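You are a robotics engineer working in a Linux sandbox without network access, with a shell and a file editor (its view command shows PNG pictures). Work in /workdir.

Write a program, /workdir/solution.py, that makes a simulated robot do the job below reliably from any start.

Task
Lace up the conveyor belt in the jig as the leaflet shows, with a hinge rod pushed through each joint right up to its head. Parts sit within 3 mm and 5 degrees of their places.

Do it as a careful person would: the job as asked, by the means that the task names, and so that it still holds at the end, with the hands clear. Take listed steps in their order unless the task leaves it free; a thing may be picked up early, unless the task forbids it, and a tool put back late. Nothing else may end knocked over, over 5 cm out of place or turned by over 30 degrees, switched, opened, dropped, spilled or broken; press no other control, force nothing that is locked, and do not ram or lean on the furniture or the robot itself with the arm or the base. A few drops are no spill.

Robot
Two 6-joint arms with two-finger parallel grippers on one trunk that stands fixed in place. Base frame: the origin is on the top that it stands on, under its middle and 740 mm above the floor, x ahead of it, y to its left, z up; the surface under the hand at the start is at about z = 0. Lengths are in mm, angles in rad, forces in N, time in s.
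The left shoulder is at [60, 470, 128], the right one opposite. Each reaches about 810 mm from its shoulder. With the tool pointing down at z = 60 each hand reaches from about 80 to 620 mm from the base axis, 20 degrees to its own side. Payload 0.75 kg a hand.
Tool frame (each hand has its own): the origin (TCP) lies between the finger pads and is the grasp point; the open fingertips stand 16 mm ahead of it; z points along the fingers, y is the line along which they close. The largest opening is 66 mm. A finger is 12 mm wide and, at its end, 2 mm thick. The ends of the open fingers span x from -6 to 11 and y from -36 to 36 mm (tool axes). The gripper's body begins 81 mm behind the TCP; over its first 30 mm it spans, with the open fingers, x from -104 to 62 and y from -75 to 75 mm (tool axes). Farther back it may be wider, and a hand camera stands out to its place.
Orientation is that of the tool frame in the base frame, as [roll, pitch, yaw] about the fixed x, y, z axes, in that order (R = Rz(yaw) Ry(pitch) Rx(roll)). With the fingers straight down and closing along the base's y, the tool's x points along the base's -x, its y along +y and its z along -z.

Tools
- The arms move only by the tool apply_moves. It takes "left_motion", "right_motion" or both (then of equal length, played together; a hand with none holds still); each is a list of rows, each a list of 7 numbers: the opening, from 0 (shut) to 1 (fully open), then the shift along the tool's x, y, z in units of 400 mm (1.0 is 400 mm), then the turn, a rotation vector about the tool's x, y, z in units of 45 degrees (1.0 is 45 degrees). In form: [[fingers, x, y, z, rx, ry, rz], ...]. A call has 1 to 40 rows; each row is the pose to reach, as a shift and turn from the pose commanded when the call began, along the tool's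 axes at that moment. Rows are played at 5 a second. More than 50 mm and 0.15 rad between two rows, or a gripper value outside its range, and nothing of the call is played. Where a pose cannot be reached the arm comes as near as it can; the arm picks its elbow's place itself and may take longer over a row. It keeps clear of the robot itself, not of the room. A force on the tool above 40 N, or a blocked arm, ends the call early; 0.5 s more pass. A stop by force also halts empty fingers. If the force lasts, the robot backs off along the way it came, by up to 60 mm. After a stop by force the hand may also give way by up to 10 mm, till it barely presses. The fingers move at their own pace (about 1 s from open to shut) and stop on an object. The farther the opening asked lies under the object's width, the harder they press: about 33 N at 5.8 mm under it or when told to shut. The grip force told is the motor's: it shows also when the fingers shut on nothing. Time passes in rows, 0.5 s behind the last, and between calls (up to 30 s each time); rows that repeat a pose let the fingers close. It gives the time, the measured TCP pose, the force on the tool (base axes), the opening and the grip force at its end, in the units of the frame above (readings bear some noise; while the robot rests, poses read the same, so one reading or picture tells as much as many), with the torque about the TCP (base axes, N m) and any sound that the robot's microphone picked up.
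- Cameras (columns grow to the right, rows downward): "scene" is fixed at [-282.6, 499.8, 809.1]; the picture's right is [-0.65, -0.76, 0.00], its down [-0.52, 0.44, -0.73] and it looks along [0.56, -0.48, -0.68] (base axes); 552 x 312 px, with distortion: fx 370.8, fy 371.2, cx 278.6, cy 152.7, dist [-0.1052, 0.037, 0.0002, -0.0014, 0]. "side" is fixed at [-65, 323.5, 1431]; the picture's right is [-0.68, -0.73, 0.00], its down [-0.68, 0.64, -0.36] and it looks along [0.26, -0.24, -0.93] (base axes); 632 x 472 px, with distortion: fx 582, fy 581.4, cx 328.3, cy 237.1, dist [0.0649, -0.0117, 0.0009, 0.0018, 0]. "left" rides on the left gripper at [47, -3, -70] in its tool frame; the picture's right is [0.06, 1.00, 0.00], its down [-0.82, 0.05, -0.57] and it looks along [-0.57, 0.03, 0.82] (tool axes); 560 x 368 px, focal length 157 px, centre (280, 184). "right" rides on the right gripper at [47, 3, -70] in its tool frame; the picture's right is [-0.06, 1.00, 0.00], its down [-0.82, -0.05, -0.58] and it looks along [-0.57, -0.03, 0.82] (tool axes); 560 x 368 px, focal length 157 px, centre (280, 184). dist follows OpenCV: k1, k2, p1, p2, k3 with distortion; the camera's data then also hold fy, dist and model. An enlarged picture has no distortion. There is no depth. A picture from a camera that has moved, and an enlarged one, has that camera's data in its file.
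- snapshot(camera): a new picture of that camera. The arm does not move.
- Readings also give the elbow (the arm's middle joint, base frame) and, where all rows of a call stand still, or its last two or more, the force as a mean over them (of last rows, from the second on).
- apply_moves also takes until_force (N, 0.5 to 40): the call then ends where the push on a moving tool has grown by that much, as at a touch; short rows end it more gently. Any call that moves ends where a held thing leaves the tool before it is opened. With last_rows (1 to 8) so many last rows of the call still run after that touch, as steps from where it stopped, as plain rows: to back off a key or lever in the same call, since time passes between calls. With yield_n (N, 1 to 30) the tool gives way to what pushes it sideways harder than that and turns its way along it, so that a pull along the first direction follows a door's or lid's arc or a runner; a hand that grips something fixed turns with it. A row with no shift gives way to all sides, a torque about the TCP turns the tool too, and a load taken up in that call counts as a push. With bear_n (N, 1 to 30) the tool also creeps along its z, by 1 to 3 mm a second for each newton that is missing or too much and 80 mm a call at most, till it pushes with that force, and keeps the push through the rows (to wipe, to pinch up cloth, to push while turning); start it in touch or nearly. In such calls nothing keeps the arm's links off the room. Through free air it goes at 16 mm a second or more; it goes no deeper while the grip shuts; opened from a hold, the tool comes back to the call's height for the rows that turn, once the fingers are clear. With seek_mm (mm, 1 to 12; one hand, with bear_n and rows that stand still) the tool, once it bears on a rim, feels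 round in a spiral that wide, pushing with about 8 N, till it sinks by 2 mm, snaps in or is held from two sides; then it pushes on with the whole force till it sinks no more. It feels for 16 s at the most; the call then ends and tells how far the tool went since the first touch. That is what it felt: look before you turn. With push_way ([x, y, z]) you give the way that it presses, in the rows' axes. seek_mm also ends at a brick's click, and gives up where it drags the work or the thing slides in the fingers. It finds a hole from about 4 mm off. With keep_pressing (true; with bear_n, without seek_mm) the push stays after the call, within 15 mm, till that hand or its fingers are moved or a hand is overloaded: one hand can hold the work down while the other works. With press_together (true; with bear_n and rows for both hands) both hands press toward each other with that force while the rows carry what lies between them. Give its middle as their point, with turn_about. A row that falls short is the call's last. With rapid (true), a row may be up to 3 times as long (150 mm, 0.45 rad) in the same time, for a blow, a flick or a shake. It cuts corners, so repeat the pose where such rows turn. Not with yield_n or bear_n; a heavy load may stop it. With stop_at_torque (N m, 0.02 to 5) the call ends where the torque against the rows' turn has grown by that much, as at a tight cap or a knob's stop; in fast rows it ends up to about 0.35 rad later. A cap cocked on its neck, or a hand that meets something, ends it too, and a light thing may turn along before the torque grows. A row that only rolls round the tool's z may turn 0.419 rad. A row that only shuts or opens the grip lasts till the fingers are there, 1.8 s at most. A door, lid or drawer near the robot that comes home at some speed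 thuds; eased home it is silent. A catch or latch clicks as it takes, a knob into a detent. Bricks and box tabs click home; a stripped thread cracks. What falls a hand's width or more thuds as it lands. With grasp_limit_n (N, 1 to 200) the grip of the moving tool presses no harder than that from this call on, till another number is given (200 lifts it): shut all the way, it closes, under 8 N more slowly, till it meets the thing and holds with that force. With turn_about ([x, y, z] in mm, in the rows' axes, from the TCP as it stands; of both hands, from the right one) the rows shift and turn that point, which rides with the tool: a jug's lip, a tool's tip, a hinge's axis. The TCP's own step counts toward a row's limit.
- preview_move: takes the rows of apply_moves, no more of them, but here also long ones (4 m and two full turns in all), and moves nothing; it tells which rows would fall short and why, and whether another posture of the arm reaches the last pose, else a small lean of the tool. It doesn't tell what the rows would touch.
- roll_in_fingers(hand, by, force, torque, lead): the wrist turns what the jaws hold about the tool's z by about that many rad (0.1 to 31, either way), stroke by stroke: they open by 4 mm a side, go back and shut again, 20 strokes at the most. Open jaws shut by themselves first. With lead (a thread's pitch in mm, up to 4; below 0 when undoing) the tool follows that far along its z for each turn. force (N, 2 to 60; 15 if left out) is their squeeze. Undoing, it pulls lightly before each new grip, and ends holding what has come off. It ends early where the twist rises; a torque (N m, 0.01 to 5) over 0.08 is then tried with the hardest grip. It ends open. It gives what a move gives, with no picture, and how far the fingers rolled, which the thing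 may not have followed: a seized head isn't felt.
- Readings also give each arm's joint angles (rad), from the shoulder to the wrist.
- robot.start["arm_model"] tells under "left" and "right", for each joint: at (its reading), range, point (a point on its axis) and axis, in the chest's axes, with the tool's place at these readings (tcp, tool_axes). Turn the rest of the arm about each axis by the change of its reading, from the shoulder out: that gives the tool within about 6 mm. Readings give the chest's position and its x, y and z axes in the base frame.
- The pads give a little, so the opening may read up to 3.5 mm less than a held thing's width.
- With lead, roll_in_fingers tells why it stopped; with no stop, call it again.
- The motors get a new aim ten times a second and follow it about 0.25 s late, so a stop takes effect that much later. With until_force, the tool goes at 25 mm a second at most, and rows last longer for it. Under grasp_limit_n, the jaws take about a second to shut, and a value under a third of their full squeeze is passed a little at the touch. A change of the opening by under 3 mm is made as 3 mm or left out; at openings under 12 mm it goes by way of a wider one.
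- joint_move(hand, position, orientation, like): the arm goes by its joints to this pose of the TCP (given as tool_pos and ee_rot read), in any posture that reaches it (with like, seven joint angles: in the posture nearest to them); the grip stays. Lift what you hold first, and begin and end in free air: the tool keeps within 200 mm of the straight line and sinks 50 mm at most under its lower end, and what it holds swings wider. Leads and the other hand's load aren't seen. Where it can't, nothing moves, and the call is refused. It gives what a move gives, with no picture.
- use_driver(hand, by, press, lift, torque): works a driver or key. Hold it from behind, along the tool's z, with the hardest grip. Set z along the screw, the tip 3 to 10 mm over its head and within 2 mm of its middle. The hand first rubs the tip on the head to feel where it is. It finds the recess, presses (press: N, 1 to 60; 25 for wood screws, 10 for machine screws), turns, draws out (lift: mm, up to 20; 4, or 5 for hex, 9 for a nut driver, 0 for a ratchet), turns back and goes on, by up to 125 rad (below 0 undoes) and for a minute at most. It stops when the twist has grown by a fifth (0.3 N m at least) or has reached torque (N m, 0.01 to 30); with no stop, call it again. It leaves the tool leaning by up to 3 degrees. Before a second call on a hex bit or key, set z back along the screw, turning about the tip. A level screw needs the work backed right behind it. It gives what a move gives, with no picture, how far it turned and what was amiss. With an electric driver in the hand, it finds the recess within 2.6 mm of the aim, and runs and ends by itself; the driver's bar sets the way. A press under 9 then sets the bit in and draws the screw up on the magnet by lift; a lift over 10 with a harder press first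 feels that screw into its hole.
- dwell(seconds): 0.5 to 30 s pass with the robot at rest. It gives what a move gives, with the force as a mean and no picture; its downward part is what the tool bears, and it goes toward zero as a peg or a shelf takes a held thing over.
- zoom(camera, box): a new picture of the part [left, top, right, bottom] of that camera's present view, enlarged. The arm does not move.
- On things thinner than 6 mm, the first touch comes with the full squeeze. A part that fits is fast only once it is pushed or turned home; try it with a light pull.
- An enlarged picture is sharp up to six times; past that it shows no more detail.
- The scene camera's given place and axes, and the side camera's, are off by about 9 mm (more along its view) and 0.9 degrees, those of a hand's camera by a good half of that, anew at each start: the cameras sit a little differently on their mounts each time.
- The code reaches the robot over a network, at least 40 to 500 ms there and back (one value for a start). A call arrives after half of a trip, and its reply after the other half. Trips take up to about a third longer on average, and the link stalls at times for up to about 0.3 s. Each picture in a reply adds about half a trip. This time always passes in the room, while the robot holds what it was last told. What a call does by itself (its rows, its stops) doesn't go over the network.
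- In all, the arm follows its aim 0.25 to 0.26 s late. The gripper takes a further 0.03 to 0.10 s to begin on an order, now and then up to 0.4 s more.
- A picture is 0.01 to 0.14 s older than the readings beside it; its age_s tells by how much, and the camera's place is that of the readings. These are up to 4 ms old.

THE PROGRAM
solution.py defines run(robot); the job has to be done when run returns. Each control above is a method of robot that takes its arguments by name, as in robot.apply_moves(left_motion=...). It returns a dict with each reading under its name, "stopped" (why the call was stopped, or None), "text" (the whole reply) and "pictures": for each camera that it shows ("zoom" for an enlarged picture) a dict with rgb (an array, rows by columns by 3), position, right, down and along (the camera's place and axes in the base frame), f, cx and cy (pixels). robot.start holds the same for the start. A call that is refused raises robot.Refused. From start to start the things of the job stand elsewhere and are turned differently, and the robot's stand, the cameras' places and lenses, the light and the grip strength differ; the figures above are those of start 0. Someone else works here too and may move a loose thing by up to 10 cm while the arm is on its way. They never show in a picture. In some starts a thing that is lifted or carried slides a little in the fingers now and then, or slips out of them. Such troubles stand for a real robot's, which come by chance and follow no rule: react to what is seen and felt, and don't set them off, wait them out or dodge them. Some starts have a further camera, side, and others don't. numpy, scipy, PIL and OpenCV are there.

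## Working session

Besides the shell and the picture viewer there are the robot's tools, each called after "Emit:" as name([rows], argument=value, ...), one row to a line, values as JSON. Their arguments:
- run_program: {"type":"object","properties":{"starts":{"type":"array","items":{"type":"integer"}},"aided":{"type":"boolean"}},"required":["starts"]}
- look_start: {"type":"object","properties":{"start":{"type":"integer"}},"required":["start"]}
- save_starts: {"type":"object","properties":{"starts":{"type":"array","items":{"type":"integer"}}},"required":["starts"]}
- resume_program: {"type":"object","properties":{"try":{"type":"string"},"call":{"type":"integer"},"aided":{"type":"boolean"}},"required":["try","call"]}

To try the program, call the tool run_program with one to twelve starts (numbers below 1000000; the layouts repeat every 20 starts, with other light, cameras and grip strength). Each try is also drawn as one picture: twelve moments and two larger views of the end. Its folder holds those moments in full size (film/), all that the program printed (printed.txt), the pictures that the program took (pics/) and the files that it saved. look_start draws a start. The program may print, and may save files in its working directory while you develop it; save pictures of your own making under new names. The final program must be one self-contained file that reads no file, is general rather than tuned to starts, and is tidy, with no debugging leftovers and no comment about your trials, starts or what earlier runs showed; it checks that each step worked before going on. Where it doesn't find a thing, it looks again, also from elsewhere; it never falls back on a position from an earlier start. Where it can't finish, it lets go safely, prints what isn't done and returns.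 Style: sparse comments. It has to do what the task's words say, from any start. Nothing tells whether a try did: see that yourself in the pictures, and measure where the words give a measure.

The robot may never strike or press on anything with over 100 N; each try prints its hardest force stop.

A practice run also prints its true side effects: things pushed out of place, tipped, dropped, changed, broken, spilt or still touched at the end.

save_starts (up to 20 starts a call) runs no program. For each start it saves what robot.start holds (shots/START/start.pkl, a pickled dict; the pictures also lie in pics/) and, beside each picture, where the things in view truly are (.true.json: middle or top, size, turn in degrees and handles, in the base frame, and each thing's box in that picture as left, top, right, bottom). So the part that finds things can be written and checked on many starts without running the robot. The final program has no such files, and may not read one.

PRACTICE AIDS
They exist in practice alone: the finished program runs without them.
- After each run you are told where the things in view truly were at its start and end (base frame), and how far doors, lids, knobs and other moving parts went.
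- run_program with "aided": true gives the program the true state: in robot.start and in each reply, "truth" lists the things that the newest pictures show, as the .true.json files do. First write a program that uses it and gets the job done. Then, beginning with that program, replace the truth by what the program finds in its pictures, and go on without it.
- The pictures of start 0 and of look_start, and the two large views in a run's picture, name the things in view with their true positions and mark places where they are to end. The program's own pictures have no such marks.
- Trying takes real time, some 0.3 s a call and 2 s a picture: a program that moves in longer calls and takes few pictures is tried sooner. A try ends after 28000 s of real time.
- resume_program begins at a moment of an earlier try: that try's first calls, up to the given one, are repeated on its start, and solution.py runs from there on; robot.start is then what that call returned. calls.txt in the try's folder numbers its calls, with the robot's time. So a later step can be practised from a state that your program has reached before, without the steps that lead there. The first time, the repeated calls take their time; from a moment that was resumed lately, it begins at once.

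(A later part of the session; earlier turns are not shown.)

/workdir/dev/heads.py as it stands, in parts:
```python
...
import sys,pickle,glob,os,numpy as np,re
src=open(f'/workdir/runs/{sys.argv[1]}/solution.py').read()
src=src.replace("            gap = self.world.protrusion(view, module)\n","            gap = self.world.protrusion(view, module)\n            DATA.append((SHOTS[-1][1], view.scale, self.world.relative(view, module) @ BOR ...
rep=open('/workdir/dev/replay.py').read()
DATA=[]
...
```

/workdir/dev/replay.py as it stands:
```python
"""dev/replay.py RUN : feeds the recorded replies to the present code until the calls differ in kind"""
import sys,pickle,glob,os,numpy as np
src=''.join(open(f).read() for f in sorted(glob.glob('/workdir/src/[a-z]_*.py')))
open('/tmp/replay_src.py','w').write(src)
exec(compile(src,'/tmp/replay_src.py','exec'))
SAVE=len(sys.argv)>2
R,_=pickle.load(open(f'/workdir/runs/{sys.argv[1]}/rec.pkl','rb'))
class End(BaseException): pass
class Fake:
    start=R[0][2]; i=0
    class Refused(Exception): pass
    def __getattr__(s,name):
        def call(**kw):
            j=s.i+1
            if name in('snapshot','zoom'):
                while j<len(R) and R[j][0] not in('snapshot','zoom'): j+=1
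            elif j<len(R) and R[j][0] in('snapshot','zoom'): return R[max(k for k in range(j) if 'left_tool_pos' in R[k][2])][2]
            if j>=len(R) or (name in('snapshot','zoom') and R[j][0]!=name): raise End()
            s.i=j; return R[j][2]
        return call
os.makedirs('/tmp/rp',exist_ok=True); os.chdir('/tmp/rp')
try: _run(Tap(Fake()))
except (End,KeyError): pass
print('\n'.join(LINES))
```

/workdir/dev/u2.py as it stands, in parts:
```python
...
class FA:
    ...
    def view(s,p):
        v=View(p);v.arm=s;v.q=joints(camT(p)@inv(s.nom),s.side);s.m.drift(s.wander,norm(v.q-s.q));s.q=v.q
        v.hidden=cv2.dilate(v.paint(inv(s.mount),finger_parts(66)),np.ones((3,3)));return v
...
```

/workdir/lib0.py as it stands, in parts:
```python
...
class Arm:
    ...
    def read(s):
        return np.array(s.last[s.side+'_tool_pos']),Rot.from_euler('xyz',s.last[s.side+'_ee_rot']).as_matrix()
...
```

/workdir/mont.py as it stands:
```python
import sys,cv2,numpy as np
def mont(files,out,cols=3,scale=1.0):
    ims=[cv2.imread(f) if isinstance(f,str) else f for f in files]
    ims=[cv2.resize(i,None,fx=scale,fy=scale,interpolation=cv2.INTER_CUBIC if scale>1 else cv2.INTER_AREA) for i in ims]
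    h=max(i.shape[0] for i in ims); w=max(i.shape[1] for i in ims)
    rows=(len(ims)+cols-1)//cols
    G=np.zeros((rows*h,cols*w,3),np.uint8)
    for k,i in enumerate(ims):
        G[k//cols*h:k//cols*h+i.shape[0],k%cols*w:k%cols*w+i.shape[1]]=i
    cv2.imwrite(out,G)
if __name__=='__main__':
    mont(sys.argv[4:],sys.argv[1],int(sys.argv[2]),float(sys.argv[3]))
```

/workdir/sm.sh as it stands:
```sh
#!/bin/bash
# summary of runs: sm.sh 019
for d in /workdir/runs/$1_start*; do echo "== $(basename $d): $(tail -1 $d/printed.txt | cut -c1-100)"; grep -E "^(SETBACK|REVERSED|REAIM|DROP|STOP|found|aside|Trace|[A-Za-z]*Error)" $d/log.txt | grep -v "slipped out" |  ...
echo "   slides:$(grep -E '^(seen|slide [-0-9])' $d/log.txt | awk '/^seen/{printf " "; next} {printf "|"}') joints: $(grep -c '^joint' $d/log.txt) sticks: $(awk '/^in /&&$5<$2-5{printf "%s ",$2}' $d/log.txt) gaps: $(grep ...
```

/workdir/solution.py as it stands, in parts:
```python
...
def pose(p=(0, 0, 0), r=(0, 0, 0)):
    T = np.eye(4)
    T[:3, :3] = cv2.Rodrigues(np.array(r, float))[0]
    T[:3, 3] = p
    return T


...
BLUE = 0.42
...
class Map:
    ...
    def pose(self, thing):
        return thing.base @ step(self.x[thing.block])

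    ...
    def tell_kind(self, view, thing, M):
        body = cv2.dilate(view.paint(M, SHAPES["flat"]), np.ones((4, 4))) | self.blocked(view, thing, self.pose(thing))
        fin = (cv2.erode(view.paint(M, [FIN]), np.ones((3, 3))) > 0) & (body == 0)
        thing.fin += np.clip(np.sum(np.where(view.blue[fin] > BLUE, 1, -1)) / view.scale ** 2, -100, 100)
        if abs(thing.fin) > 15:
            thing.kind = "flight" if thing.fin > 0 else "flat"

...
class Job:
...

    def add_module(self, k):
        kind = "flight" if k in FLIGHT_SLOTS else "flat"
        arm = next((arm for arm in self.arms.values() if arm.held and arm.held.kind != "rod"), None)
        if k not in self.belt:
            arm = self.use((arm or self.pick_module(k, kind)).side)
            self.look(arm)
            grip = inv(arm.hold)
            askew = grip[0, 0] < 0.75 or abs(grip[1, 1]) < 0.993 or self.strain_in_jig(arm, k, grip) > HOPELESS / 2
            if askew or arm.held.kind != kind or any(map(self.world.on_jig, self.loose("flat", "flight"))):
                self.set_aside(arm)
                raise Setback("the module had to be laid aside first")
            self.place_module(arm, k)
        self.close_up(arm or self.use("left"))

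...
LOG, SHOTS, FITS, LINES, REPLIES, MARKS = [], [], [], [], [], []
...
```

```bash
cd /workdir && ./sm.sh 025; grep -h ^stripe runs/025_*/log.txt | sort | uniq -c; grep -h -B1 ^stripe runs/025_*/log.txt | grep ^mouth | sort | tail -5; for s in 61 64; do echo == $s; grep -m1 -B14 -A6 "other kind" runs/025_start$s/log.txt | cut -c1-200; done; grep -h ^map runs/025_start6[14]/log.txt
```

```text
== 025_start61: The belt is laced.
      1 SETBACK advance (3,) the module is of the other kind
   slides: | | | | | joints: 16 sticks: 81 81 62 62 81 100  gaps: L 0.3 L 0.3 L 0.4 L 0.1 L 0.1 0.3 0.3 0.6 0.3 0.1  stretch [ 0.8 
== 025_start64: The belt is laced.
      1 STOP 90 stopped in row 5 (left hand): the held thing left the tool; the commanded pose is now the me
      1 found flight[276. 262.   2.   0.   4.  78.]
      1 SETBACK advance (6,) the module is of the other kind
   slides: | | | | | joints: 13 sticks:  gaps: L -0.2 L -0.4 L 0.1 L -0.0 L -0.2 -0.1 -0.0 0.1 -0.0 -0.1  stretch [ 0.3 
== 025_start68: The belt is laced.
   slides: | | | | | joints: 13 sticks:  gaps: L -0.2 L -0.0 L -0.0 L 0.2 L 0.2 0.1 0.4 0.2 0.7 -0.0  stretch [ 1.8 
== 025_start70: The belt is laced.
      1 SETBACK advance (6,) the part is no longer where it was
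   slides: | | | | | joints: 17 sticks:  gaps: L -0.1 L -0.2 L -0.2 L -0.1 L -0.4 -0.1 -0.1 -0.1 0.7 -0.1  stretch [ 1.3 
== 025_start71: The belt is laced.
      1 REAIM
   slides: | | | | | joints: 15 sticks:  gaps: L 0.7 L 0.3 L 0.4 L 0.6 L 0.1 0.3 0.3 0.7 0.6 0.3  stretch [ 1.3 
== 025_start72: The belt is laced.
   slides: | | | | | joints: 13 sticks:  gaps: L -0.2 L -0.2 L 0.1 L 0.0 L 0.3 -0.1 0.1 0.6 0.5 -0.1  stretch [ 0.3 
== 025_start73: The belt is laced.
      1 SETBACK advance (6,) the part is no longer where it was
   slides: | | | | | joints: 13 sticks: 100 100  gaps: L 0.2 L 0.2 L 0.4 L 0.2 L 0.2 -0.1 0.4 0.2 0.4 0.2  stretch [ 0.6 
== 025_start74: The belt is laced.
      1 SETBACK advance (1,) the part is no longer where it was
   slides: | | | | | joints: 13 sticks:  gaps: L -0.1 L -0.1 L -0.0 L 0.0 L -0.0 -0.1 0.1 -0.2 0.1 -0.2  stretch [ 1.5 
     40 stripe 0.000
mouth 0.88 -6.5 -5.75
mouth 0.88 -6.5 -6.25
mouth 0.90 -6.75 -5.5
mouth 0.91 -6.25 -6.5
mouth 0.92 -6.75 -6.5
== 61
push 55 [ 1.6 -0.9 -0.7] [-5.4, -5.4, 0.4]
push 47 [-0.6 -0.1 -0.5] [-5.2, -5.0, -0.7]
push 3 [-0.3 -0.6  0.5] [-6.0, -6.9, -0.3]
push -5 [ 6.1 -1.2 -0.4] [-10.3, -12.6, 2.3]
route [19.7]
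  [25] call 85 r flight1:0.99/56/s0.4 end0:0.85/11/s0.4
head 0.3 y 0.25 -0.102
gap 0.268976772517618
grip left [451. 296.   0.   0.   0.  -3.] [9.5, 15] cost 0
route [23.3]
route [30.1]
  [26] call 88 l flat:0.91/161/s1.0 flat:0.99/40/s1.2 flat:0.99/28/s0.8 flat:1.00/61/s0.4
  [27] call 90 l flat:0.92/216/s0.2 flat:0.96/45/s0.7 flat:0.97/27/s0.3 flat:0.76/33/s0.8
  [28] call 93 l flat:0.91/261/s0.5 flat:0.95/47/s0.7 flat:0.97/31/s0.4
SETBACK advance (3,) the module is of the other kind
grip left [174. 269.  -0.  -0.   0.  11.] [9.5, 15] cost 9
route [27.6]
  [29] call 96 l flat:0.94/167/s1.1 flat:0.98/149/s1.4
  [30] call 98 l flat:0.95/226/s0.8 flat:0.95/127/s0.7
  [31] call 101 l flat:0.95/272/s0.9
pick err [-0.7 -1.4  1.1] [172.2 269.   -0.1  -0.1   0.1  10.9]
== 64
  [53] call 177 r
hold 0.86 n 316 [-0.  0. -0. -0.  0. -0.] w 17.5
  [54] call 179 r flat2:0.75/67/s0.7
seen [-26.9  -1.1   7.2  -0.   -0.1   0.2]
slide 2.0 [-12.4  -0.    0.3  -0.5   0.3  -0.3]
slide on [-1.3  0.1  0.5 -0.1 -0.2 -0.4]
slide home [ 0.3  0.2  0.1 -0.4  0.2 -0.4]
route [37.7]
  [55] call 186 r flat3:0.88/71/s0.7 flat2:1.00/17/s0.4 flight:0.58/42/s1.4 flight*:0.58/42/s1.4 rod:1.00/39/s0.2 rod:0.90/20/s0.8
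joint 3 [ 0.8 -0.2  0.2]
grip left [ 276.  263.    2.   -0.   -4. -102.] [9.5, 15] cost 0
route [35.1]
route [66.2]
  [56] call 190 l flight:0.79/157/s3.7
SETBACK advance (6,) the module is of the other kind
grip left [549. 325.  -0.  -0.  -0. -92.] [9.5, 15] cost 9
route [14.6]
  [57] call 193 l flight:0.97/212/s1.0
  [58] call 195 l flight:0.89/259/s0.4
  [59] call 198 l flight:0.82/358/s1.6
pick err [ 0.5 -0.6  1.9] [547.8 325.5  -0.    0.    0.   88. ]
map rod[ 240. -335.   79.]0 rod[ 344. -355.   79.]0 rod[ 310. -348.   79.]0 rod[ 275. -341.   79.]0 end[405.   6.  -0.]0 rod[ 378. -361.   79.]0 flight[297. 434. 123.]127 flat[358. 232.  -0.]-47 flat[267. 203. 173.]-52 flat[176. 271.  10.]0 flight[451. 297.  -3.]22
map flat[ 426. -118.   83.]-277 rod[ 461. -356.   83.]0 rod[ 321. -338.   83.]0 rod[ 357. -342.   83.]0 rod[ 426. -351.   83.]0 end[455.  13.   1.]0 rod[ 392. -347.   83.]0 flight[285. 402.  96.]100 flat[279. 261.  78.]-105 flat[90. 57.  4.]-108 flight[550. 326.  88.]17
```

```bash
cd /workdir && grep -h "^in " runs/025_*/log.txt | tr -d '[],' | awk '$3==0&&$4==0{print $2,$5,$6,$7,$8,$12,$13}' > /tmp/in.txt; python - <<'E'
import numpy as np
np.set_printoptions(suppress=True,precision=1)
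a=np.loadtxt('/tmp/in.txt')
for x in (43,62,81,100,117):
    b=a[a[:,0]==x]; print(x,len(b),'stuck',(b[:,1]<x-5).sum(),'median',np.median(b[:,1:],0),'sd',b[:,1:].std(0))
print(a[a[:,1]<a[:,0]-5])
E
for d in runs/025_*; do echo $d $(grep "^way" $d/log.txt | awk '{split($2,a,"/");split($3,b,"/"); if (a[1]-b[1]<0.05) printf "%s|%s ",$2,$3}'); done
```

```text
43 40 stuck 0 median [42.3 -4.  -5.3 -0.2  0.   0.1] sd [0.8 1.7 0.7 0.6 0.8 0.7]
62 40 stuck 1 median [61.2 -4.2 -5.7 -0.2  0.3  0.3] sd [2.1 1.8 2.2 1.3 0.9 0.8]
81 40 stuck 2 median [80.2 -4.2 -5.9 -0.1  0.1  0.5] sd [4.3 2.2 3.6 2.2 1.1 0.9]
100 40 stuck 3 median [98.8 -4.2 -6.2  0.1 -0.2  0.5] sd [4.2 2.8 4.2 2.3 1.  0.9]
117 40 stuck 0 median [116.   -4.2  -6.5   0.    0.2   0.9] sd [1.2 1.7 1.2 0.9 0.8 0.6]
[[ 81.   60.3 -12.1 -18.6   9.2  -3.4  -1.7]
 [ 62.   48.8  -9.1 -18.3   6.7  -3.5  -3.4]
 [ 81.   61.  -10.7 -24.9   9.6  -4.7  -3.7]
 [100.   80.4 -11.4 -23.9   9.9  -3.6  -3.1]
 [100.   80.9 -16.2 -25.4   9.4  -2.   -1.7]
 [100.   94.7  -5.1 -11.8   3.7  -1.5  -0.1]]
runs/025_start61
runs/025_start64
runs/025_start68
runs/025_start70
runs/025_start71 0.91/73|0.88/71
runs/025_start72
runs/025_start73
runs/025_start74
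```

```bash
cd /workdir && export OPENBLAS_NUM_THREADS=1; cat > dev/fins.py <<'E'
import sys,pickle,glob,os,numpy as np,re
src=open(f'/workdir/runs/{sys.argv[1]}/solution.py').read()
src=src.replace("        if abs(thing.fin) > 15:\n","        DATA.append((len(SHOTS), id(thing) % 9973, self.pose(thing)[:2, 3].round(), int(fin.sum()), int(np.sum(view.blue[fin] > BLUE)), round(float(thing.fin)), round(norm(M[:3,3]))))\n        if abs(thing.fin) > 15:\n")
src=src.replace("    def add_module(self, k):\n","    def add_module(self, k):\n        if k > int(sys.argv[2]): raise End()\n")
rep=open('/workdir/dev/replay.py').read()
DATA=[]
exec(compile(src,'x','exec'))
exec(rep[rep.index('SAVE='):rep.index("print('\\n'")].replace('len(sys.argv)>2','False'))
for i in dict.fromkeys(d[1] for d in DATA):
    print([d[2] for d in DATA if d[1]==i][0],' '.join(f'[{d[0]}]{d[4]}/{d[3]}' for d in DATA if d[1]==i))
E
python dev/fins.py 025_start61 4 & python dev/fins.py 025_start64 4; wait; python mont.py /tmp/m.png 3 1 runs/025_start61/v0{26,27,28}.jpg runs/025_start64/v0{57,58,59}.jpg
```

```text
Setback: the module is of the other kind
[302. 429.] [5]0/0 [6]27/27 [7]458/458 [8]0/0 [9]140/143 [10]638/652
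[362. 225.] [5]0/0 [6]0/0 [7]0/47 [8]0/0 [9]0/430 [10]0/342 [11]0/70 [12]0/0 [13]0/0 [14]0/0 [15]0/66 [26]0/74 [27]0/236 [28]0/193 [33]0/0 [36]0/0 [47]0/0 [48]0/0 [50]0/0 [54]0/0 [55]0/88 [56]0/275 [57]0/600 [62]0/0
[270. 196.] [5]0/1 [6]0/0 [7]0/51 [12]0/0 [26]0/90 [27]0/64 [28]0/32 [29]0/2011 [30]0/122 [32]0/381 [33]0/105 [34]0/0 [35]0/0 [36]0/194 [47]0/3 [48]0/127 [49]0/680
[176. 268.] [6]0/0 [8]0/972 [9]0/477 [11]0/1205 [26]0/1578 [27]0/616 [29]0/3 [30]0/131 [31]0/744
[453. 295.] [6]22/22 [7]0/0 [8]656/656 [9]293/1253 [10]0/279 [11]121/666 [15]0/0 [19]8/10 [26]0/0 [27]127/132 [28]678/702 [55]0/0 [56]118/120 [57]689/705
Setback: the part slipped out of the hand
Setback: the module is of the other kind
[ 415. -122.] [3]0/83 [4]0/0 [6]0/94 [7]0/206 [12]0/4710 [13]0/4496 [14]0/4747 [15]0/1370 [16]27/339 [17]21/359 [18]22/371 [19]0/0 [24]0/0 [25]0/0 [34]0/3413 [35]0/2010 [36]0/1282 [37]0/1765 [38]9/200 [39]5/225 [40]7/229 [41]0/0 [46]0/0 [47]0/0 [48]0/5 [49]0/723 [50]0/4772
[291. 397.] [5]0/0 [6]0/0 [7]102/102 [8]14/15 [9]562/581 [10]2641/2737
[279. 256.] [5]0/5 [6]0/0 [7]0/493 [8]0/1384 [9]0/4264 [10]0/5643 [11]0/2409 [26]0/15 [27]0/560 [28]0/2770
[74. 52.] [5]0/8 [7]0/371 [12]0/542 [15]0/1213 [30]0/15 [31]0/521 [32]0/2630
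[548. 323.] [6]17/17 [29]0/0 [57]49/50 [58]482/497 [59]3002/3096
[276. 262.] [29]0/0 [56]0/118 [64]0/2381
```

View /tmp/m.png

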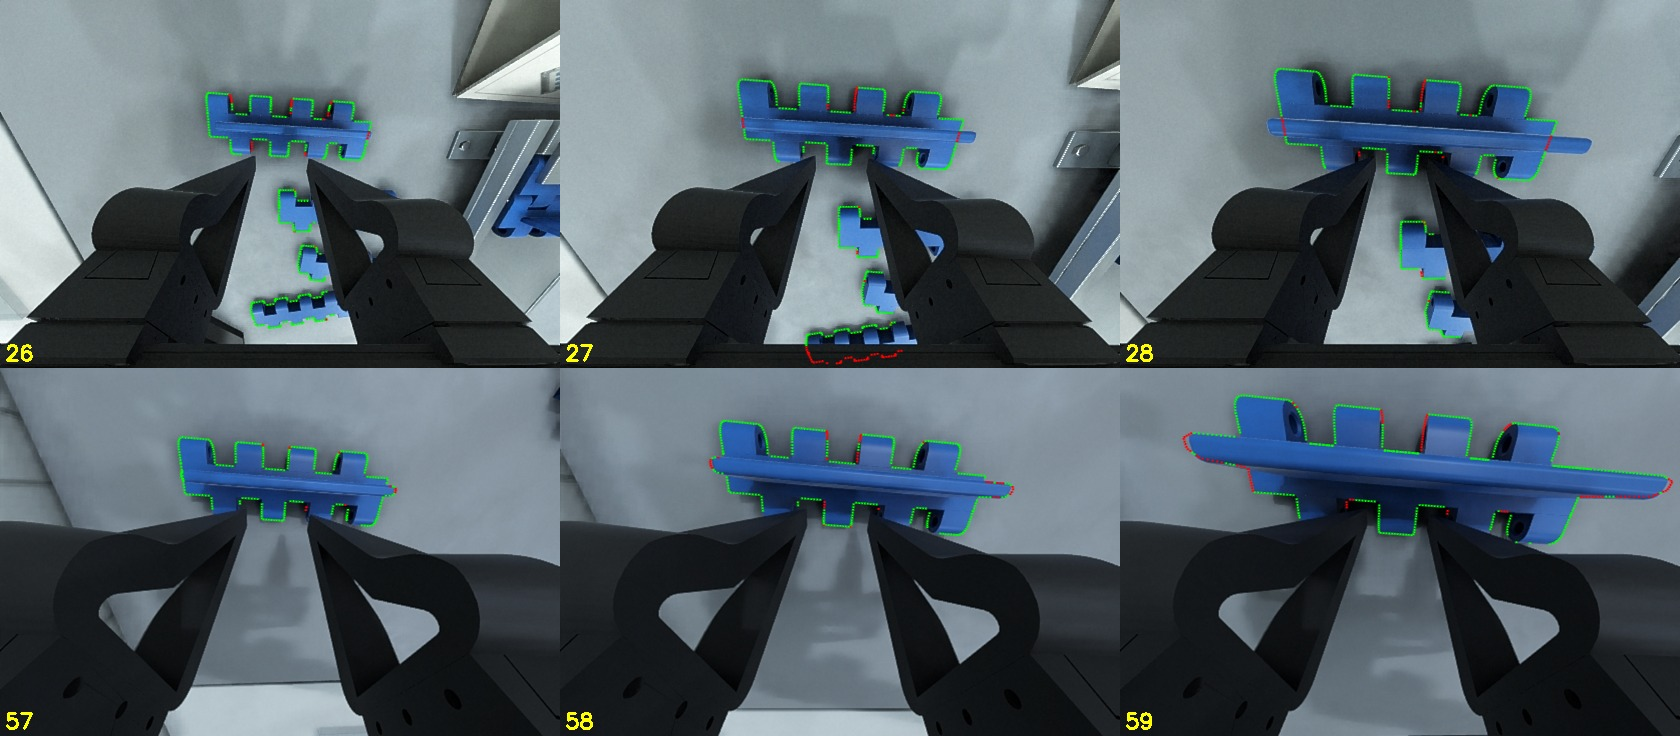

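```bash
cd /workdir && python mont.py /tmp/m.png 3 1 runs/025_start61/v0{09,10,11}.jpg
```

```text
(no output)
```

View /tmp/m.png

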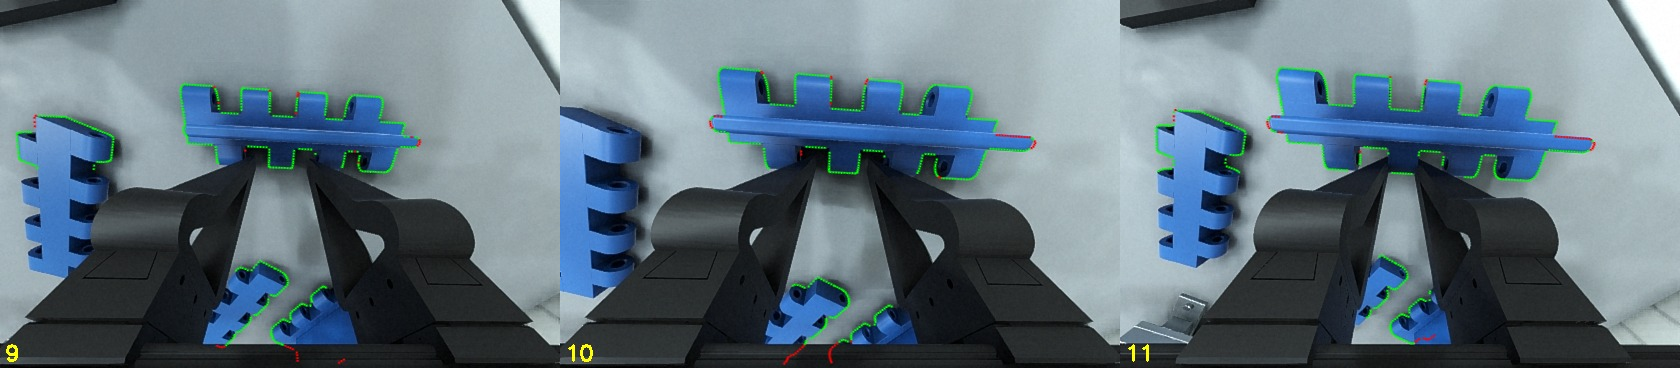

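```bash
cd /workdir && ls && wc -l src/*.py
```

```text
build.py
dev
e1.py
e2.py
e3.py
e4.py
e5.py
e6.py
e7.py
e8.py
exp.py
lib0.py
mont.py
pics
runs
shots
sm.sh
solution.py
src
src_bak1
src_bak2
src_bak3
start0
  183 src/a_geom.py
  235 src/b_view.py
  365 src/c_map.py
  190 src/d_arm.py
  580 src/e_job.py
   44 src/z_debug.py
 1597 total
```

```bash
cd /workdir && cat src/a_geom.py src/b_view.py
```

```text
"""Laces a modular conveyor belt in its jig, guided by the two hand cameras.

Lengths are in mm. A module's frame has x across it, y along its hinges and z up from its underside.
The jig's frame is that of the clamped belt end. A rod's frame has x from its head's back to its tip.
"""
from functools import lru_cache, partial
from itertools import product
from types import SimpleNamespace

import cv2
import numpy as np
from numpy.linalg import inv, norm, solve
from scipy import ndimage
from scipy.spatial.transform import Rotation

LEAFLET = [("module", 1), ("rod", 1), ("module", 2), ("rod", 2), ("module", 3), ("module", 4), ("module", 5),
           ("rod", 3), ("rod", 4), ("rod", 5)]
FLIGHT_SLOTS = (1, 4)

PITCH, HALF_LENGTH, THICK, KNUCKLE = 38.0, 75.5, 16.0, 18.0
PLATE_Z, RACK_Z = 28.0, 25.0
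ROD_LENGTH, HEAD, ROD_GRIP_AT = 155.0, 5.0, 15.5
FINGER_X, FINGER_Z, OPEN = 2.9, 16.0, 66.0
SIDES = {"left": 1, "right": -1}


# ---------------------------------------------------------------- geometry

def pose(p=(0, 0, 0), r=(0, 0, 0)):
    T = np.eye(4)
    T[:3, :3] = cv2.Rodrigues(np.array(r, float))[0]
    T[:3, 3] = p
    return T


def step(x):
    return pose(x[:3], x[3:])


def twist(T):
    return np.r_[T[:3, 3], Rotation.from_matrix(T[:3, :3]).as_rotvec()]


def shift(x=0.0, y=0.0, z=0.0):
    T = np.eye(4)
    T[:3, 3] = x, y, z
    return T


def turn(axis, angle):
    i, j = (axis + 1) % 3, (axis + 2) % 3
    T = np.eye(4)
    T[i, i] = T[j, j] = np.cos(angle)
    T[j, i] = np.sin(angle)
    T[i, j] = -T[j, i]
    return T


def flat(x, y, z, yaw):
    return shift(x, y, z) @ turn(2, yaw)


def yaw_of(T):
    return np.arctan2(T[1, 0], T[0, 0])


def heading_of(T):
    return np.arctan2(-T[0, 1], T[1, 1])


def wrap(angle):
    return (angle + np.pi) % (2 * np.pi) - np.pi


def apply(T, points):
    return np.asarray(points, float) @ T[:3, :3].T + T[:3, 3]


def spread(*groups):
    """Covariance from standard deviations: three of position, three of rotation."""
    return np.diag(np.concatenate([np.broadcast_to(g, 3) for g in groups]) ** 2.0)


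def fingers_at(x, y, z, heading, lean=0.0):
    """Tool pose with the fingertips' middle at x, y, z. The camera trails the heading; lean tips the wrist back."""
    return flat(x, y, z, heading) @ turn(1, np.pi - lean) @ shift(-FINGER_X, 0, -FINGER_Z)


def forward(q, side):
    return (shift(60, 470 * SIDES[side], 128) @ turn(2, q[0]) @ turn(1, q[1]) @ shift(59.55, 0, 300)
            @ turn(1, q[2] - np.pi / 2) @ shift(300) @ turn(0, q[3]) @ turn(1, q[4]) @ turn(0, q[5])
            @ shift(199.7) @ turn(1, np.pi / 2))


def wrist_of(T, side):
    return T[:3, 3] - 199.7 * T[:3, 2] - [60, 470 * SIDES[side], 128]


def joints(T, side):
    w, upper, bend = wrist_of(T, side), np.hypot(59.55, 300), np.arctan2(59.55, 300)
    elbow = np.arccos(np.clip((w @ w - upper ** 2 - 300 ** 2) / (600 * upper), -1, 1))
    swing = np.arctan2(w[1], w[0])
    shoulder = np.arctan2(norm(w[:2]), w[2]) - np.arctan2(300 * np.sin(elbow), upper + 300 * np.cos(elbow)) - bend
    W = (turn(2, swing) @ turn(1, shoulder + elbow + bend - np.pi / 2)).T @ T @ turn(1, -np.pi / 2)
    return np.array([swing, shoulder, elbow + bend, np.arctan2(W[1, 0], -W[2, 0]),
                     np.arccos(np.clip(W[0, 0], -1, 1)), np.arctan2(W[0, 1], W[0, 2])])


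# ---------------------------------------------------------------- shapes, as lists of convex parts

def box(xs, ys, zs):
    return np.array([[x, y, z] for x in xs for y in ys for z in zs], float)


def lattice(*spans, gap=13.0):
    return box(*(np.linspace(a, b, int((b - a) / gap + 1.99)) for a, b in spans))


def module_parts():
    arc = np.linspace(-np.pi / 2, np.pi / 2, 9)
    profile = np.vstack([np.c_[PITCH / 2 + 8 * np.cos(arc), 8 + 8 * np.sin(arc)], [[9, THICK], [9, 0]]])
    knuckles = [np.array([[s * x, s * (66.5 - PITCH * k + e), z] for e in (-KNUCKLE / 2, KNUCKLE / 2) for x, z in profile])
                for s in (-1, 1) for k in range(4)]
    return [box((-10.5, 10.5), (-HALF_LENGTH, HALF_LENGTH), (0, THICK))] + knuckles


def barrel(*rings):
    around = np.linspace(0, 2 * np.pi, 16, endpoint=False)
    return np.array([[x, r * np.cos(a), r * np.sin(a)] for x, r in rings for a in around])


def finger_parts(width):
    blade = [[7.8, -.2, 16], [7.8, 2.1, 16], [-1.9, -.2, 16], [-1.9, 2.1, 16], [12.2, 11, -5], [14, 20, -22],
             [-24, 6, -45], [-24, 30, -45]]
    base = [[15, 14, -26], [15, 150, -26], [-24, 6, -45], [-30, 8, -85], [-30, 150, -85]]
    return [(np.array(part) + [0, width / 2, 0]) * [1, s, 1] for part in (blade, base) for s in (1, -1)]


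@lru_cache
def hand_points(opening):
    z = np.arange(16, -75, -10.0)

    def along(values):
        return np.interp(-z, (-16, 5, 22, 45, 74), values)

    fingers = [np.c_[along(x), s * (opening / 2 + along(y)), z] for s in (1, -1)
               for x in ((-2, -10, -16, -24, -28), (8, 12, 14, 18, 28)) for y in ((0, 0, 3, 6, 6), (2, 11, 20, 30, 42))]
    return np.vstack(fingers + [PALM])


def post_gap(points, middle, stack):
    """Least distance from points to a stack of upright cylinders, each given by its radius and top."""
    radius, top = np.transpose(stack)
    out, above = norm(points[:, :2] - middle, axis=1)[:, None] - radius, points[:, 2:] - top
    return np.min(np.hypot(np.maximum(out, 0), np.maximum(above, 0)) + np.minimum(np.maximum(out, above), 0))


def box_gap(points, low, high):
    """Least distance from points to a box; below zero inside it."""
    gap = np.maximum(low - points, points - high)
    return np.min(norm(np.maximum(gap, 0), axis=1) + np.minimum(gap.max(1), 0))


def body_gap(points):
    """Least distance from points to the robot's mast and to the arms' feet."""
    return min(post_gap(points, (0, 0), ((58, 33), (30, 102), (12, 999))),
               *(post_gap(points, (60, 470 * s), ((107, 85), (72, 102), (30, 999))) for s in (1, -1)))


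PALM = np.vstack([lattice((-25, 25), (-75, 75), (-81, -81)), lattice((-104, -40), (-23, 23), (-111, -81), gap=16),
                  lattice((38, 62), (-23, 23), (-81, -62), gap=20), box((-35, 35), (-35, 35), (-200, -130))])
FIN = np.vstack([box((-2.5, 2.5), (-57.5, 57.5), (15, 50)), box((-1, 1), (-57.5, 57.5), (52,))])
CLAMP = box((0, 52), (-72, 72), (15.5, 21))
FENCE = [box((x, x + 58), (76.5, 88.5), (-6, 15)) for x in range(-237, 50, 58)]
PLATE = [box((x, x + 58), (-82, 80), (-6, 1.5)) for x in range(-237, 50, 58)]
SHAPES = {"flat": module_parts(), "flight": module_parts() + [FIN], "end": module_parts()[:5],
          "rod": [barrel((0, 4.3), (0.7, 5), (HEAD, 5)), barrel((HEAD, 3), (ROD_LENGTH - 7, 3), (ROD_LENGTH, 1))]}
SLAB = lattice((-27, 27), (-HALF_LENGTH, HALF_LENGTH), (0, THICK), gap=16)
HULLS = {"flat": [SLAB], "flight": [SLAB, lattice((-2.5, 2.5), (-57.5, 57.5), (52, 52))], "end": [SLAB],
         "rod": [lattice((0, ROD_LENGTH), (-4, 4), (-4, 4))]}
HALF_TURN = turn(2, np.pi)
END_FOR_END = shift(ROD_LENGTH) @ HALF_TURN
BORE = flat(-PITCH / 2, -HALF_LENGTH, THICK / 2, np.pi / 2)  # the mouth of a module's free hinge, with x along it


# ---------------------------------------------------------------- pictures

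BLUE = 0.42


class View:
    """One hand picture. Poses named M are those of a thing in the camera's frame."""

    def __init__(self, picture, scale=1.0):
        rgb = picture["rgb"].astype(np.float32)
        self.size = rgb.shape[:2]
        self.f = np.array([picture["f"], picture.get("fy") or picture["f"]])
        self.centre = np.array([picture["cx"], picture["cy"]]) - 0.5
        self.scale = scale
        self.light = rgb.mean(2)
        red, blue = rgb[..., 0] + 10, rgb[..., 2] + 10
        hue = np.log(blue / red)
        grey = hue[(abs(hue - 0.05) < 0.3) & (self.light > 70)]
        cast = np.float32(np.median(grey) if grey.size > 500 else 0.08)
        self.blue, self.tint = hue - cast, blue - red * np.exp(cast)
        self.white = self.light * np.exp(-1.5 * np.clip(self.blue, -0.15, 0.5))
        self.hidden = self.blank()

    def blank(self):
        return np.zeros(self.size, np.uint8)

    def pixels(self, points):
        return points[..., :2] / np.maximum(points[..., 2:], 2) * self.f + self.centre

    def paint(self, M, parts, mask=None):
        mask = self.blank() if mask is None else mask
        for part in parts:
            points = apply(M, part)
            if points[:, 2].max() > 5:
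                corners = np.round(self.pixels(points) * 16).astype(np.int32)
                cv2.fillConvexPoly(mask, cv2.convexHull(corners), 1, shift=4)
        return mask

    def inside(self, uv, border=4):
        return np.all((uv > border) & (uv < np.array(self.size[::-1]) - 1 - border), axis=-1)

    def ground(self, M, middle, half, cell, z):
        """Pixels of a square grid on a level plane; M is the base frame in the camera's."""
        y, x = np.mgrid[-half:half + 1, -half:half + 1] * cell
        points = apply(M, np.dstack([x + middle[0], y + middle[1], np.full(x.shape, z)]))
        return np.where(points[..., 2:] > 5, self.pixels(points), -10)

    def rod_along(self, M):
        """The head and the tip of a rod that lies along the x axis of M, or None. Both ends have to show."""
        x, y = np.mgrid[-130:131, -9:9.1:0.5]
        for _ in range(3):
            where = self.pixels(apply(M, np.dstack([x, y, 0 * x])))
            patch = np.log(ndimage.uniform_filter1d(sample(self.white, where), 3, axis=0) + 10)
            patch -= np.maximum(patch[:, :4].mean(1), patch[:, -4:].mean(1))[:, None]
            mass = np.maximum(patch - 0.03, 0)[70:-70] + 1e-6
            slope, offset = np.polyfit(x[70:-70, 0], (mass * y[0]).sum(1) / mass.sum(1), 1, w=mass.sum(1) ** 0.5)
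            M = M @ flat(0, offset, 0, slope)
        total = np.cumsum(np.clip(patch[:, 15:22].mean(1) / 0.1, 0, 1) - 0.5)
        _, first, last = max((total[i + n] - total[i], i + 1, i + n + 1) for n in range(135, 181) for i in range(260 - n))
        shown = sample(1 - self.hidden.astype(np.float32), where, cv2.BORDER_CONSTANT)[:, 18] > 0.5
        if first < 8 or last > 252 or not (shown[first - 5:first + 12].all() and shown[last - 12:last + 5].all()):
            return None
        bulk = np.maximum(patch, 0).sum(1)
        heads = [bulk[i - 3:i + 4].max() / max(patch[j - 3:j + 4, 15:22].mean(), 0.05)
                 for i, j in ((first + 3, first + 11), (last - 3, last - 11))]
        if max(heads) < 1.2 * min(heads):
            return None
        ends = apply(M, [[first - 130.5, 0, 0], [last - 130.5, 0, 0]])
        return ends if heads[0] > heads[1] else ends[::-1]

    def outline(self, M, parts, blocked):
        """Points on the visible silhouette: in the thing's frame, with their outward normals in the picture."""
        points, normals, weights, gap = [np.zeros((0, 3))], [np.zeros((0, 2))], [np.zeros(0)], 3 * self.scale
        for part in parts:
            seen = apply(M, part)
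            if seen[:, 2].min() < 5:
                continue
            uv = self.pixels(seen)
            a = cv2.convexHull(uv.astype(np.float32), returnPoints=False)[:, 0]
            b = np.roll(a, -1)
            length = norm(uv[b] - uv[a], axis=1) + 1e-9
            count = np.minimum(length / gap + 1, 120).astype(int)
            k = np.repeat(np.arange(len(a)), count)
            t = ((np.arange(len(k)) - (np.cumsum(count) - count)[k] + 0.5) / count[k])[:, None]
            points.append(part[a[k]] * (1 - t) + part[b[k]] * t)
            normals.append((uv[b] - uv[a])[k, ::-1] * [1, -1] / length[k, None])
            weights.append(np.minimum(length / count / gap, 1)[k])
        points, normals, weights = (np.concatenate(v) for v in (points, normals, weights))
        uv, along = self.pixels(apply(M, points)), normals[:, ::-1] * [1, -1]
        keep = self.inside(uv) & (weights > 0.1)
        own = self.paint(M, parts) | blocked
        for mask, offset in ((blocked, -2 * normals), (own, 2 * normals), (own, 2.5 * normals + 1.5 * along),
                             (own, 2.5 * normals - 1.5 * along)):
            u, v = np.round(np.where(keep[:, None], uv + offset, 0)).astype(int).T
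            keep &= mask[v, u] == 0
        return points[keep], normals[keep], weights[keep]

    def mouth(self, M):
        """Where a dark hole lies in the blue face through the origin of M, as y and z; or None."""
        y, z = np.mgrid[-72:73, -72:73] / 4
        where = self.pixels(apply(M, np.dstack([0 * y, y, z])))
        shown = sample(1 - self.hidden.astype(np.float32), where, cv2.BORDER_CONSTANT)
        radius, shade = np.hypot(y, z)[42:-42, 42:-42], np.log(sample(self.light, where) + 10)

        def mean(image, low, high):
            kernel = ((radius >= low) & (radius < high)).astype(np.float32)
            total, count = (cv2.matchTemplate(v, kernel, cv2.TM_CCORR) for v in (image * shown, shown))
            return np.where(count > 0.5 * kernel.sum(), total / (count + 1e-6), np.nan)

        depth = np.nan_to_num(mean(shade, 3.8, 6.5) - mean(shade, 0, 3.5)) * (mean(sample(self.blue, where), 3.8, 7) > BLUE)
        i, j = np.unravel_index(depth.argmax(), depth.shape)
        say('mouth', f'{depth.max():.2f}', y[i + 30, 0], z[0, j + 30])  #D
        return (y[i + 30, 0], z[0, j + 30]) if depth.max() > 0.5 else None

    def threaded(self, M):
        """Whether a rod enters the bore at M: the mouth is filled, and nothing white lies on the belt beyond it."""
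        x, y = np.mgrid[4:20, -12:13]
        where = self.pixels(apply(M, np.dstack([x, y, 0 * x + THICK / 2])))
        white = sample(((self.blue < 0.1) & (self.light > 35) & (self.hidden == 0)).astype(np.float32), where)
        mouth = self.mouth(M)
        say('stripe', f'{white.mean():.3f}')  #D
        return white.mean() < 0.08 and (mouth is None or norm(mouth) > 4)

    def head(self, M):
        """How far a rod's ivory head stands off the blue face at the bore M, and how far aside; or None."""
        x, y = np.mgrid[-24:8:0.25, -14:14.1:0.25]
        blue = sample(self.blue, self.pixels(apply(M, np.dstack([x, y, 0 * x]))))
        ivory, _, (j, i), _ = cv2.minMaxLoc(cv2.blur(blue, (32, 14))[48:, 32:-32])
        ground, profile = min(np.median(blue[:40]), 0.03), np.median(blue[:, j + 24:j + 41], axis=1)
        back = np.argmax(np.cumsum(profile[:i + 48] - 0.6 * ivory - 0.4 * ground))
        front = i + 48 + np.argmax(profile[i + 48:] > 0.1)
        eye = inv(M)[:3, 3]
        gap = (front - back) / 4 - HEAD + 9.3 * eye[0] / eye[2]
        say('head', f'{gap:.1f} y {y[0, j + 32]} {ivory - ground:.3f}')  #D
        MARKS.append(self.pixels(apply(M, box((x[back, 0], x[front, 0]), y[0, j + 32] + np.array([-5, 5]), (0,))[[0, 1, 3, 2]])))  #D
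        return (gap, y[0, j + 32]) if ivory < ground - 0.03 and gap > -1 else None

    def edges(self, uv, normals, reach, colour):
        """How far along each normal the thing's edge lies; NaN where none is found."""
        t = np.arange(-reach - 3, reach + 3.01, 0.5)
        where = uv[:, None] + normals[:, None] * t[:, None]
        if colour == "blue":
            signal, blue = sample(self.tint, where), sample(self.blue, where)
            valid = (blue[:, :-12] > BLUE) & (blue[:, 12:] < BLUE) | (blue[:, 3:-9] > BLUE) & (blue[:, 9:-3] < BLUE)
        elif colour == "white":
            signal = sample(self.white, where)
            valid = (signal[:, 3:-9] > 70) & (signal[:, 3:-9] > 1.06 * signal[:, 9:-3])
        else:
            signal = -sample(self.light, where)
            valid = (signal[:, :-12] > -90) & (signal[:, 12:] < 1.5 * signal[:, :-12])
        slope = -ndimage.gaussian_filter1d(signal, 1.4, axis=1, order=1)
        left, mid, right = slope[:, 5:-7], slope[:, 6:-6], slope[:, 7:-5]
        valid &= (mid >= left) & (mid >= right) & (mid > 1)
        best = np.argmax(valid * np.sqrt(abs(mid)) / (1 + (t[6:-6] / reach) ** 2), axis=1)
        left, mid, right, valid = (v[np.arange(len(uv)), best] for v in (left, mid, right, valid))
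        fine = 0.25 * (right - left) / np.maximum(2 * mid - left - right, 1e-6)
        return np.where(valid, t[6 + best] + fine, np.nan)


def sample(image, where, border=cv2.BORDER_REPLICATE):
    where = where.astype(np.float32)
    return cv2.remap(image, where[..., 0], where[..., 1], cv2.INTER_LINEAR, borderMode=border)


class Fit:
    """Moves a pose M so that its outline meets the picture's edges, held back by a prior M0 with covariance S."""

    def __init__(self, view, outline, colour, M0, S, start=None, reaches=(6, 4, 3, 2)):
        self.M, self.share, self.count = M0 if start is None else start, 0.0, 0.0
        prior = np.zeros((7, 7))
        prior[:6, :6], prior[6, 6] = inv(S), (0.8 if colour == "white" else 0.25) ** -2
        swell = 0.0
        for reach in reaches:
            points, normals, weights = outline(self.M)
            if weights.sum() < 8:
                self.share = 0.0
                return
            uv = view.pixels(apply(self.M, points))
            offsets = view.edges(uv, normals, np.ceil(reach * np.sqrt(view.scale)), colour)
            found = np.isfinite(offsets)
            targets = uv + normals * np.nan_to_num(offsets)[:, None]
            for tolerance in (reach / 3, reach / 4, reach / 5):
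                seen = apply(self.M, points)
                error = ((targets - view.pixels(seen)) * normals).sum(1) - swell
                pull = normals * view.f / seen[:, 2:]
                pull = np.c_[pull, -(pull * seen[:, :2]).sum(1) / seen[:, 2]] @ self.M[:3, :3]
                J = np.c_[pull, np.cross(points, pull), np.ones(len(pull))]
                w = found * weights / (1 + (error / tolerance) ** 2 / view.scale) / (0.25 * view.scale)
                A, g = J.T @ (J * w[:, None]), J.T @ (w * error)
                d = solve(A + prior, g + prior @ np.r_[twist(inv(self.M) @ M0), -swell])
                self.M, swell = self.M @ step(d[:6]), swell + d[6]
                g, error = g - A @ d, error - J @ d
        good = found & (abs(error) < 0.8 * np.sqrt(view.scale))
        shadow = (sample(view.light, uv[None] - 2 * normals)[0] < 35) & ~good & (colour == "blue")
        self.count = weights[good].sum()
        self.share = self.count / (weights.sum() - 0.7 * weights[shadow].sum())
        coupling = A[:6, 6] / (A[6, 6] + prior[6, 6])
        self.A = A[:6, :6] - np.outer(coupling, A[6, :6])
        self.g = g[:6] - coupling * (g[6] - prior[6, 6] * swell)
        change = twist(inv(M0) @ self.M)
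        self.surprise = np.sqrt(change @ solve(S, change))
        self.points, self.good, self.swell = points, good, swell


def finger_edges(view, M, width):
    """The fingers' silhouette edges in the tool's frame, like View.outline."""
    points, normals = [], []
    for s in (1, -1):
        for a, b, count, sign in (([8.2, 3, 14], [11.9, 10.5, -4], 14, -1), ([5.4, -.14, 16], [0, -.14, 16], 6, 1),
                                  ([-2.8, .1, 13.6], [-22.9, 5.75, -42], 24, 1)):
            line = (np.linspace(a, b, count) + [0, width / 2, 0]) * [1, s, 1]
            along = np.gradient(view.pixels(apply(M, line)), axis=0) * s * sign
            points.append(line)
            normals.append(along[:, ::-1] * [-1, 1] / norm(along, axis=1)[:, None])
    points, normals = np.vstack(points), np.vstack(normals)
    keep = view.inside(view.pixels(apply(M, points)))
    return points[keep], normals[keep], np.ones(keep.sum())


def camera_mount(view, side, width):
    """The camera's pose in the tool's frame, from where it sees the open fingers."""
    nominal = np.eye(4)
    nominal[:3, :3] = Rotation.from_euler("xyz", [-35.12, 0, 90 - 3.44 * SIDES[side]], degrees=True).as_matrix()
    nominal[:3, 3] = 47.15, -2.8 * SIDES[side], -70.05
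    M0 = inv(nominal)
    points, normals, _ = finger_edges(view, M0, width)
    grid = np.mgrid[-13:13.1:1.3, -13:13.1:1.3, -20:20.1:2.5].reshape(3, -1).T
    uv = view.pixels(apply(M0, points) + grid[:, None])
    shade, across = np.log(view.light + 20), normals * 2 * view.scale
    contrast = np.minimum(sample(shade, uv + across) - sample(shade, uv - across), 0.5).sum(1)
    start = shift(*grid[contrast.argmax()]) @ M0
    fit = Fit(view, lambda M: finger_edges(view, M, width), "dark", start, spread(5, 0.008), reaches=(5, 4, 3, 2))
    return inv(fit.M), fit.share
```

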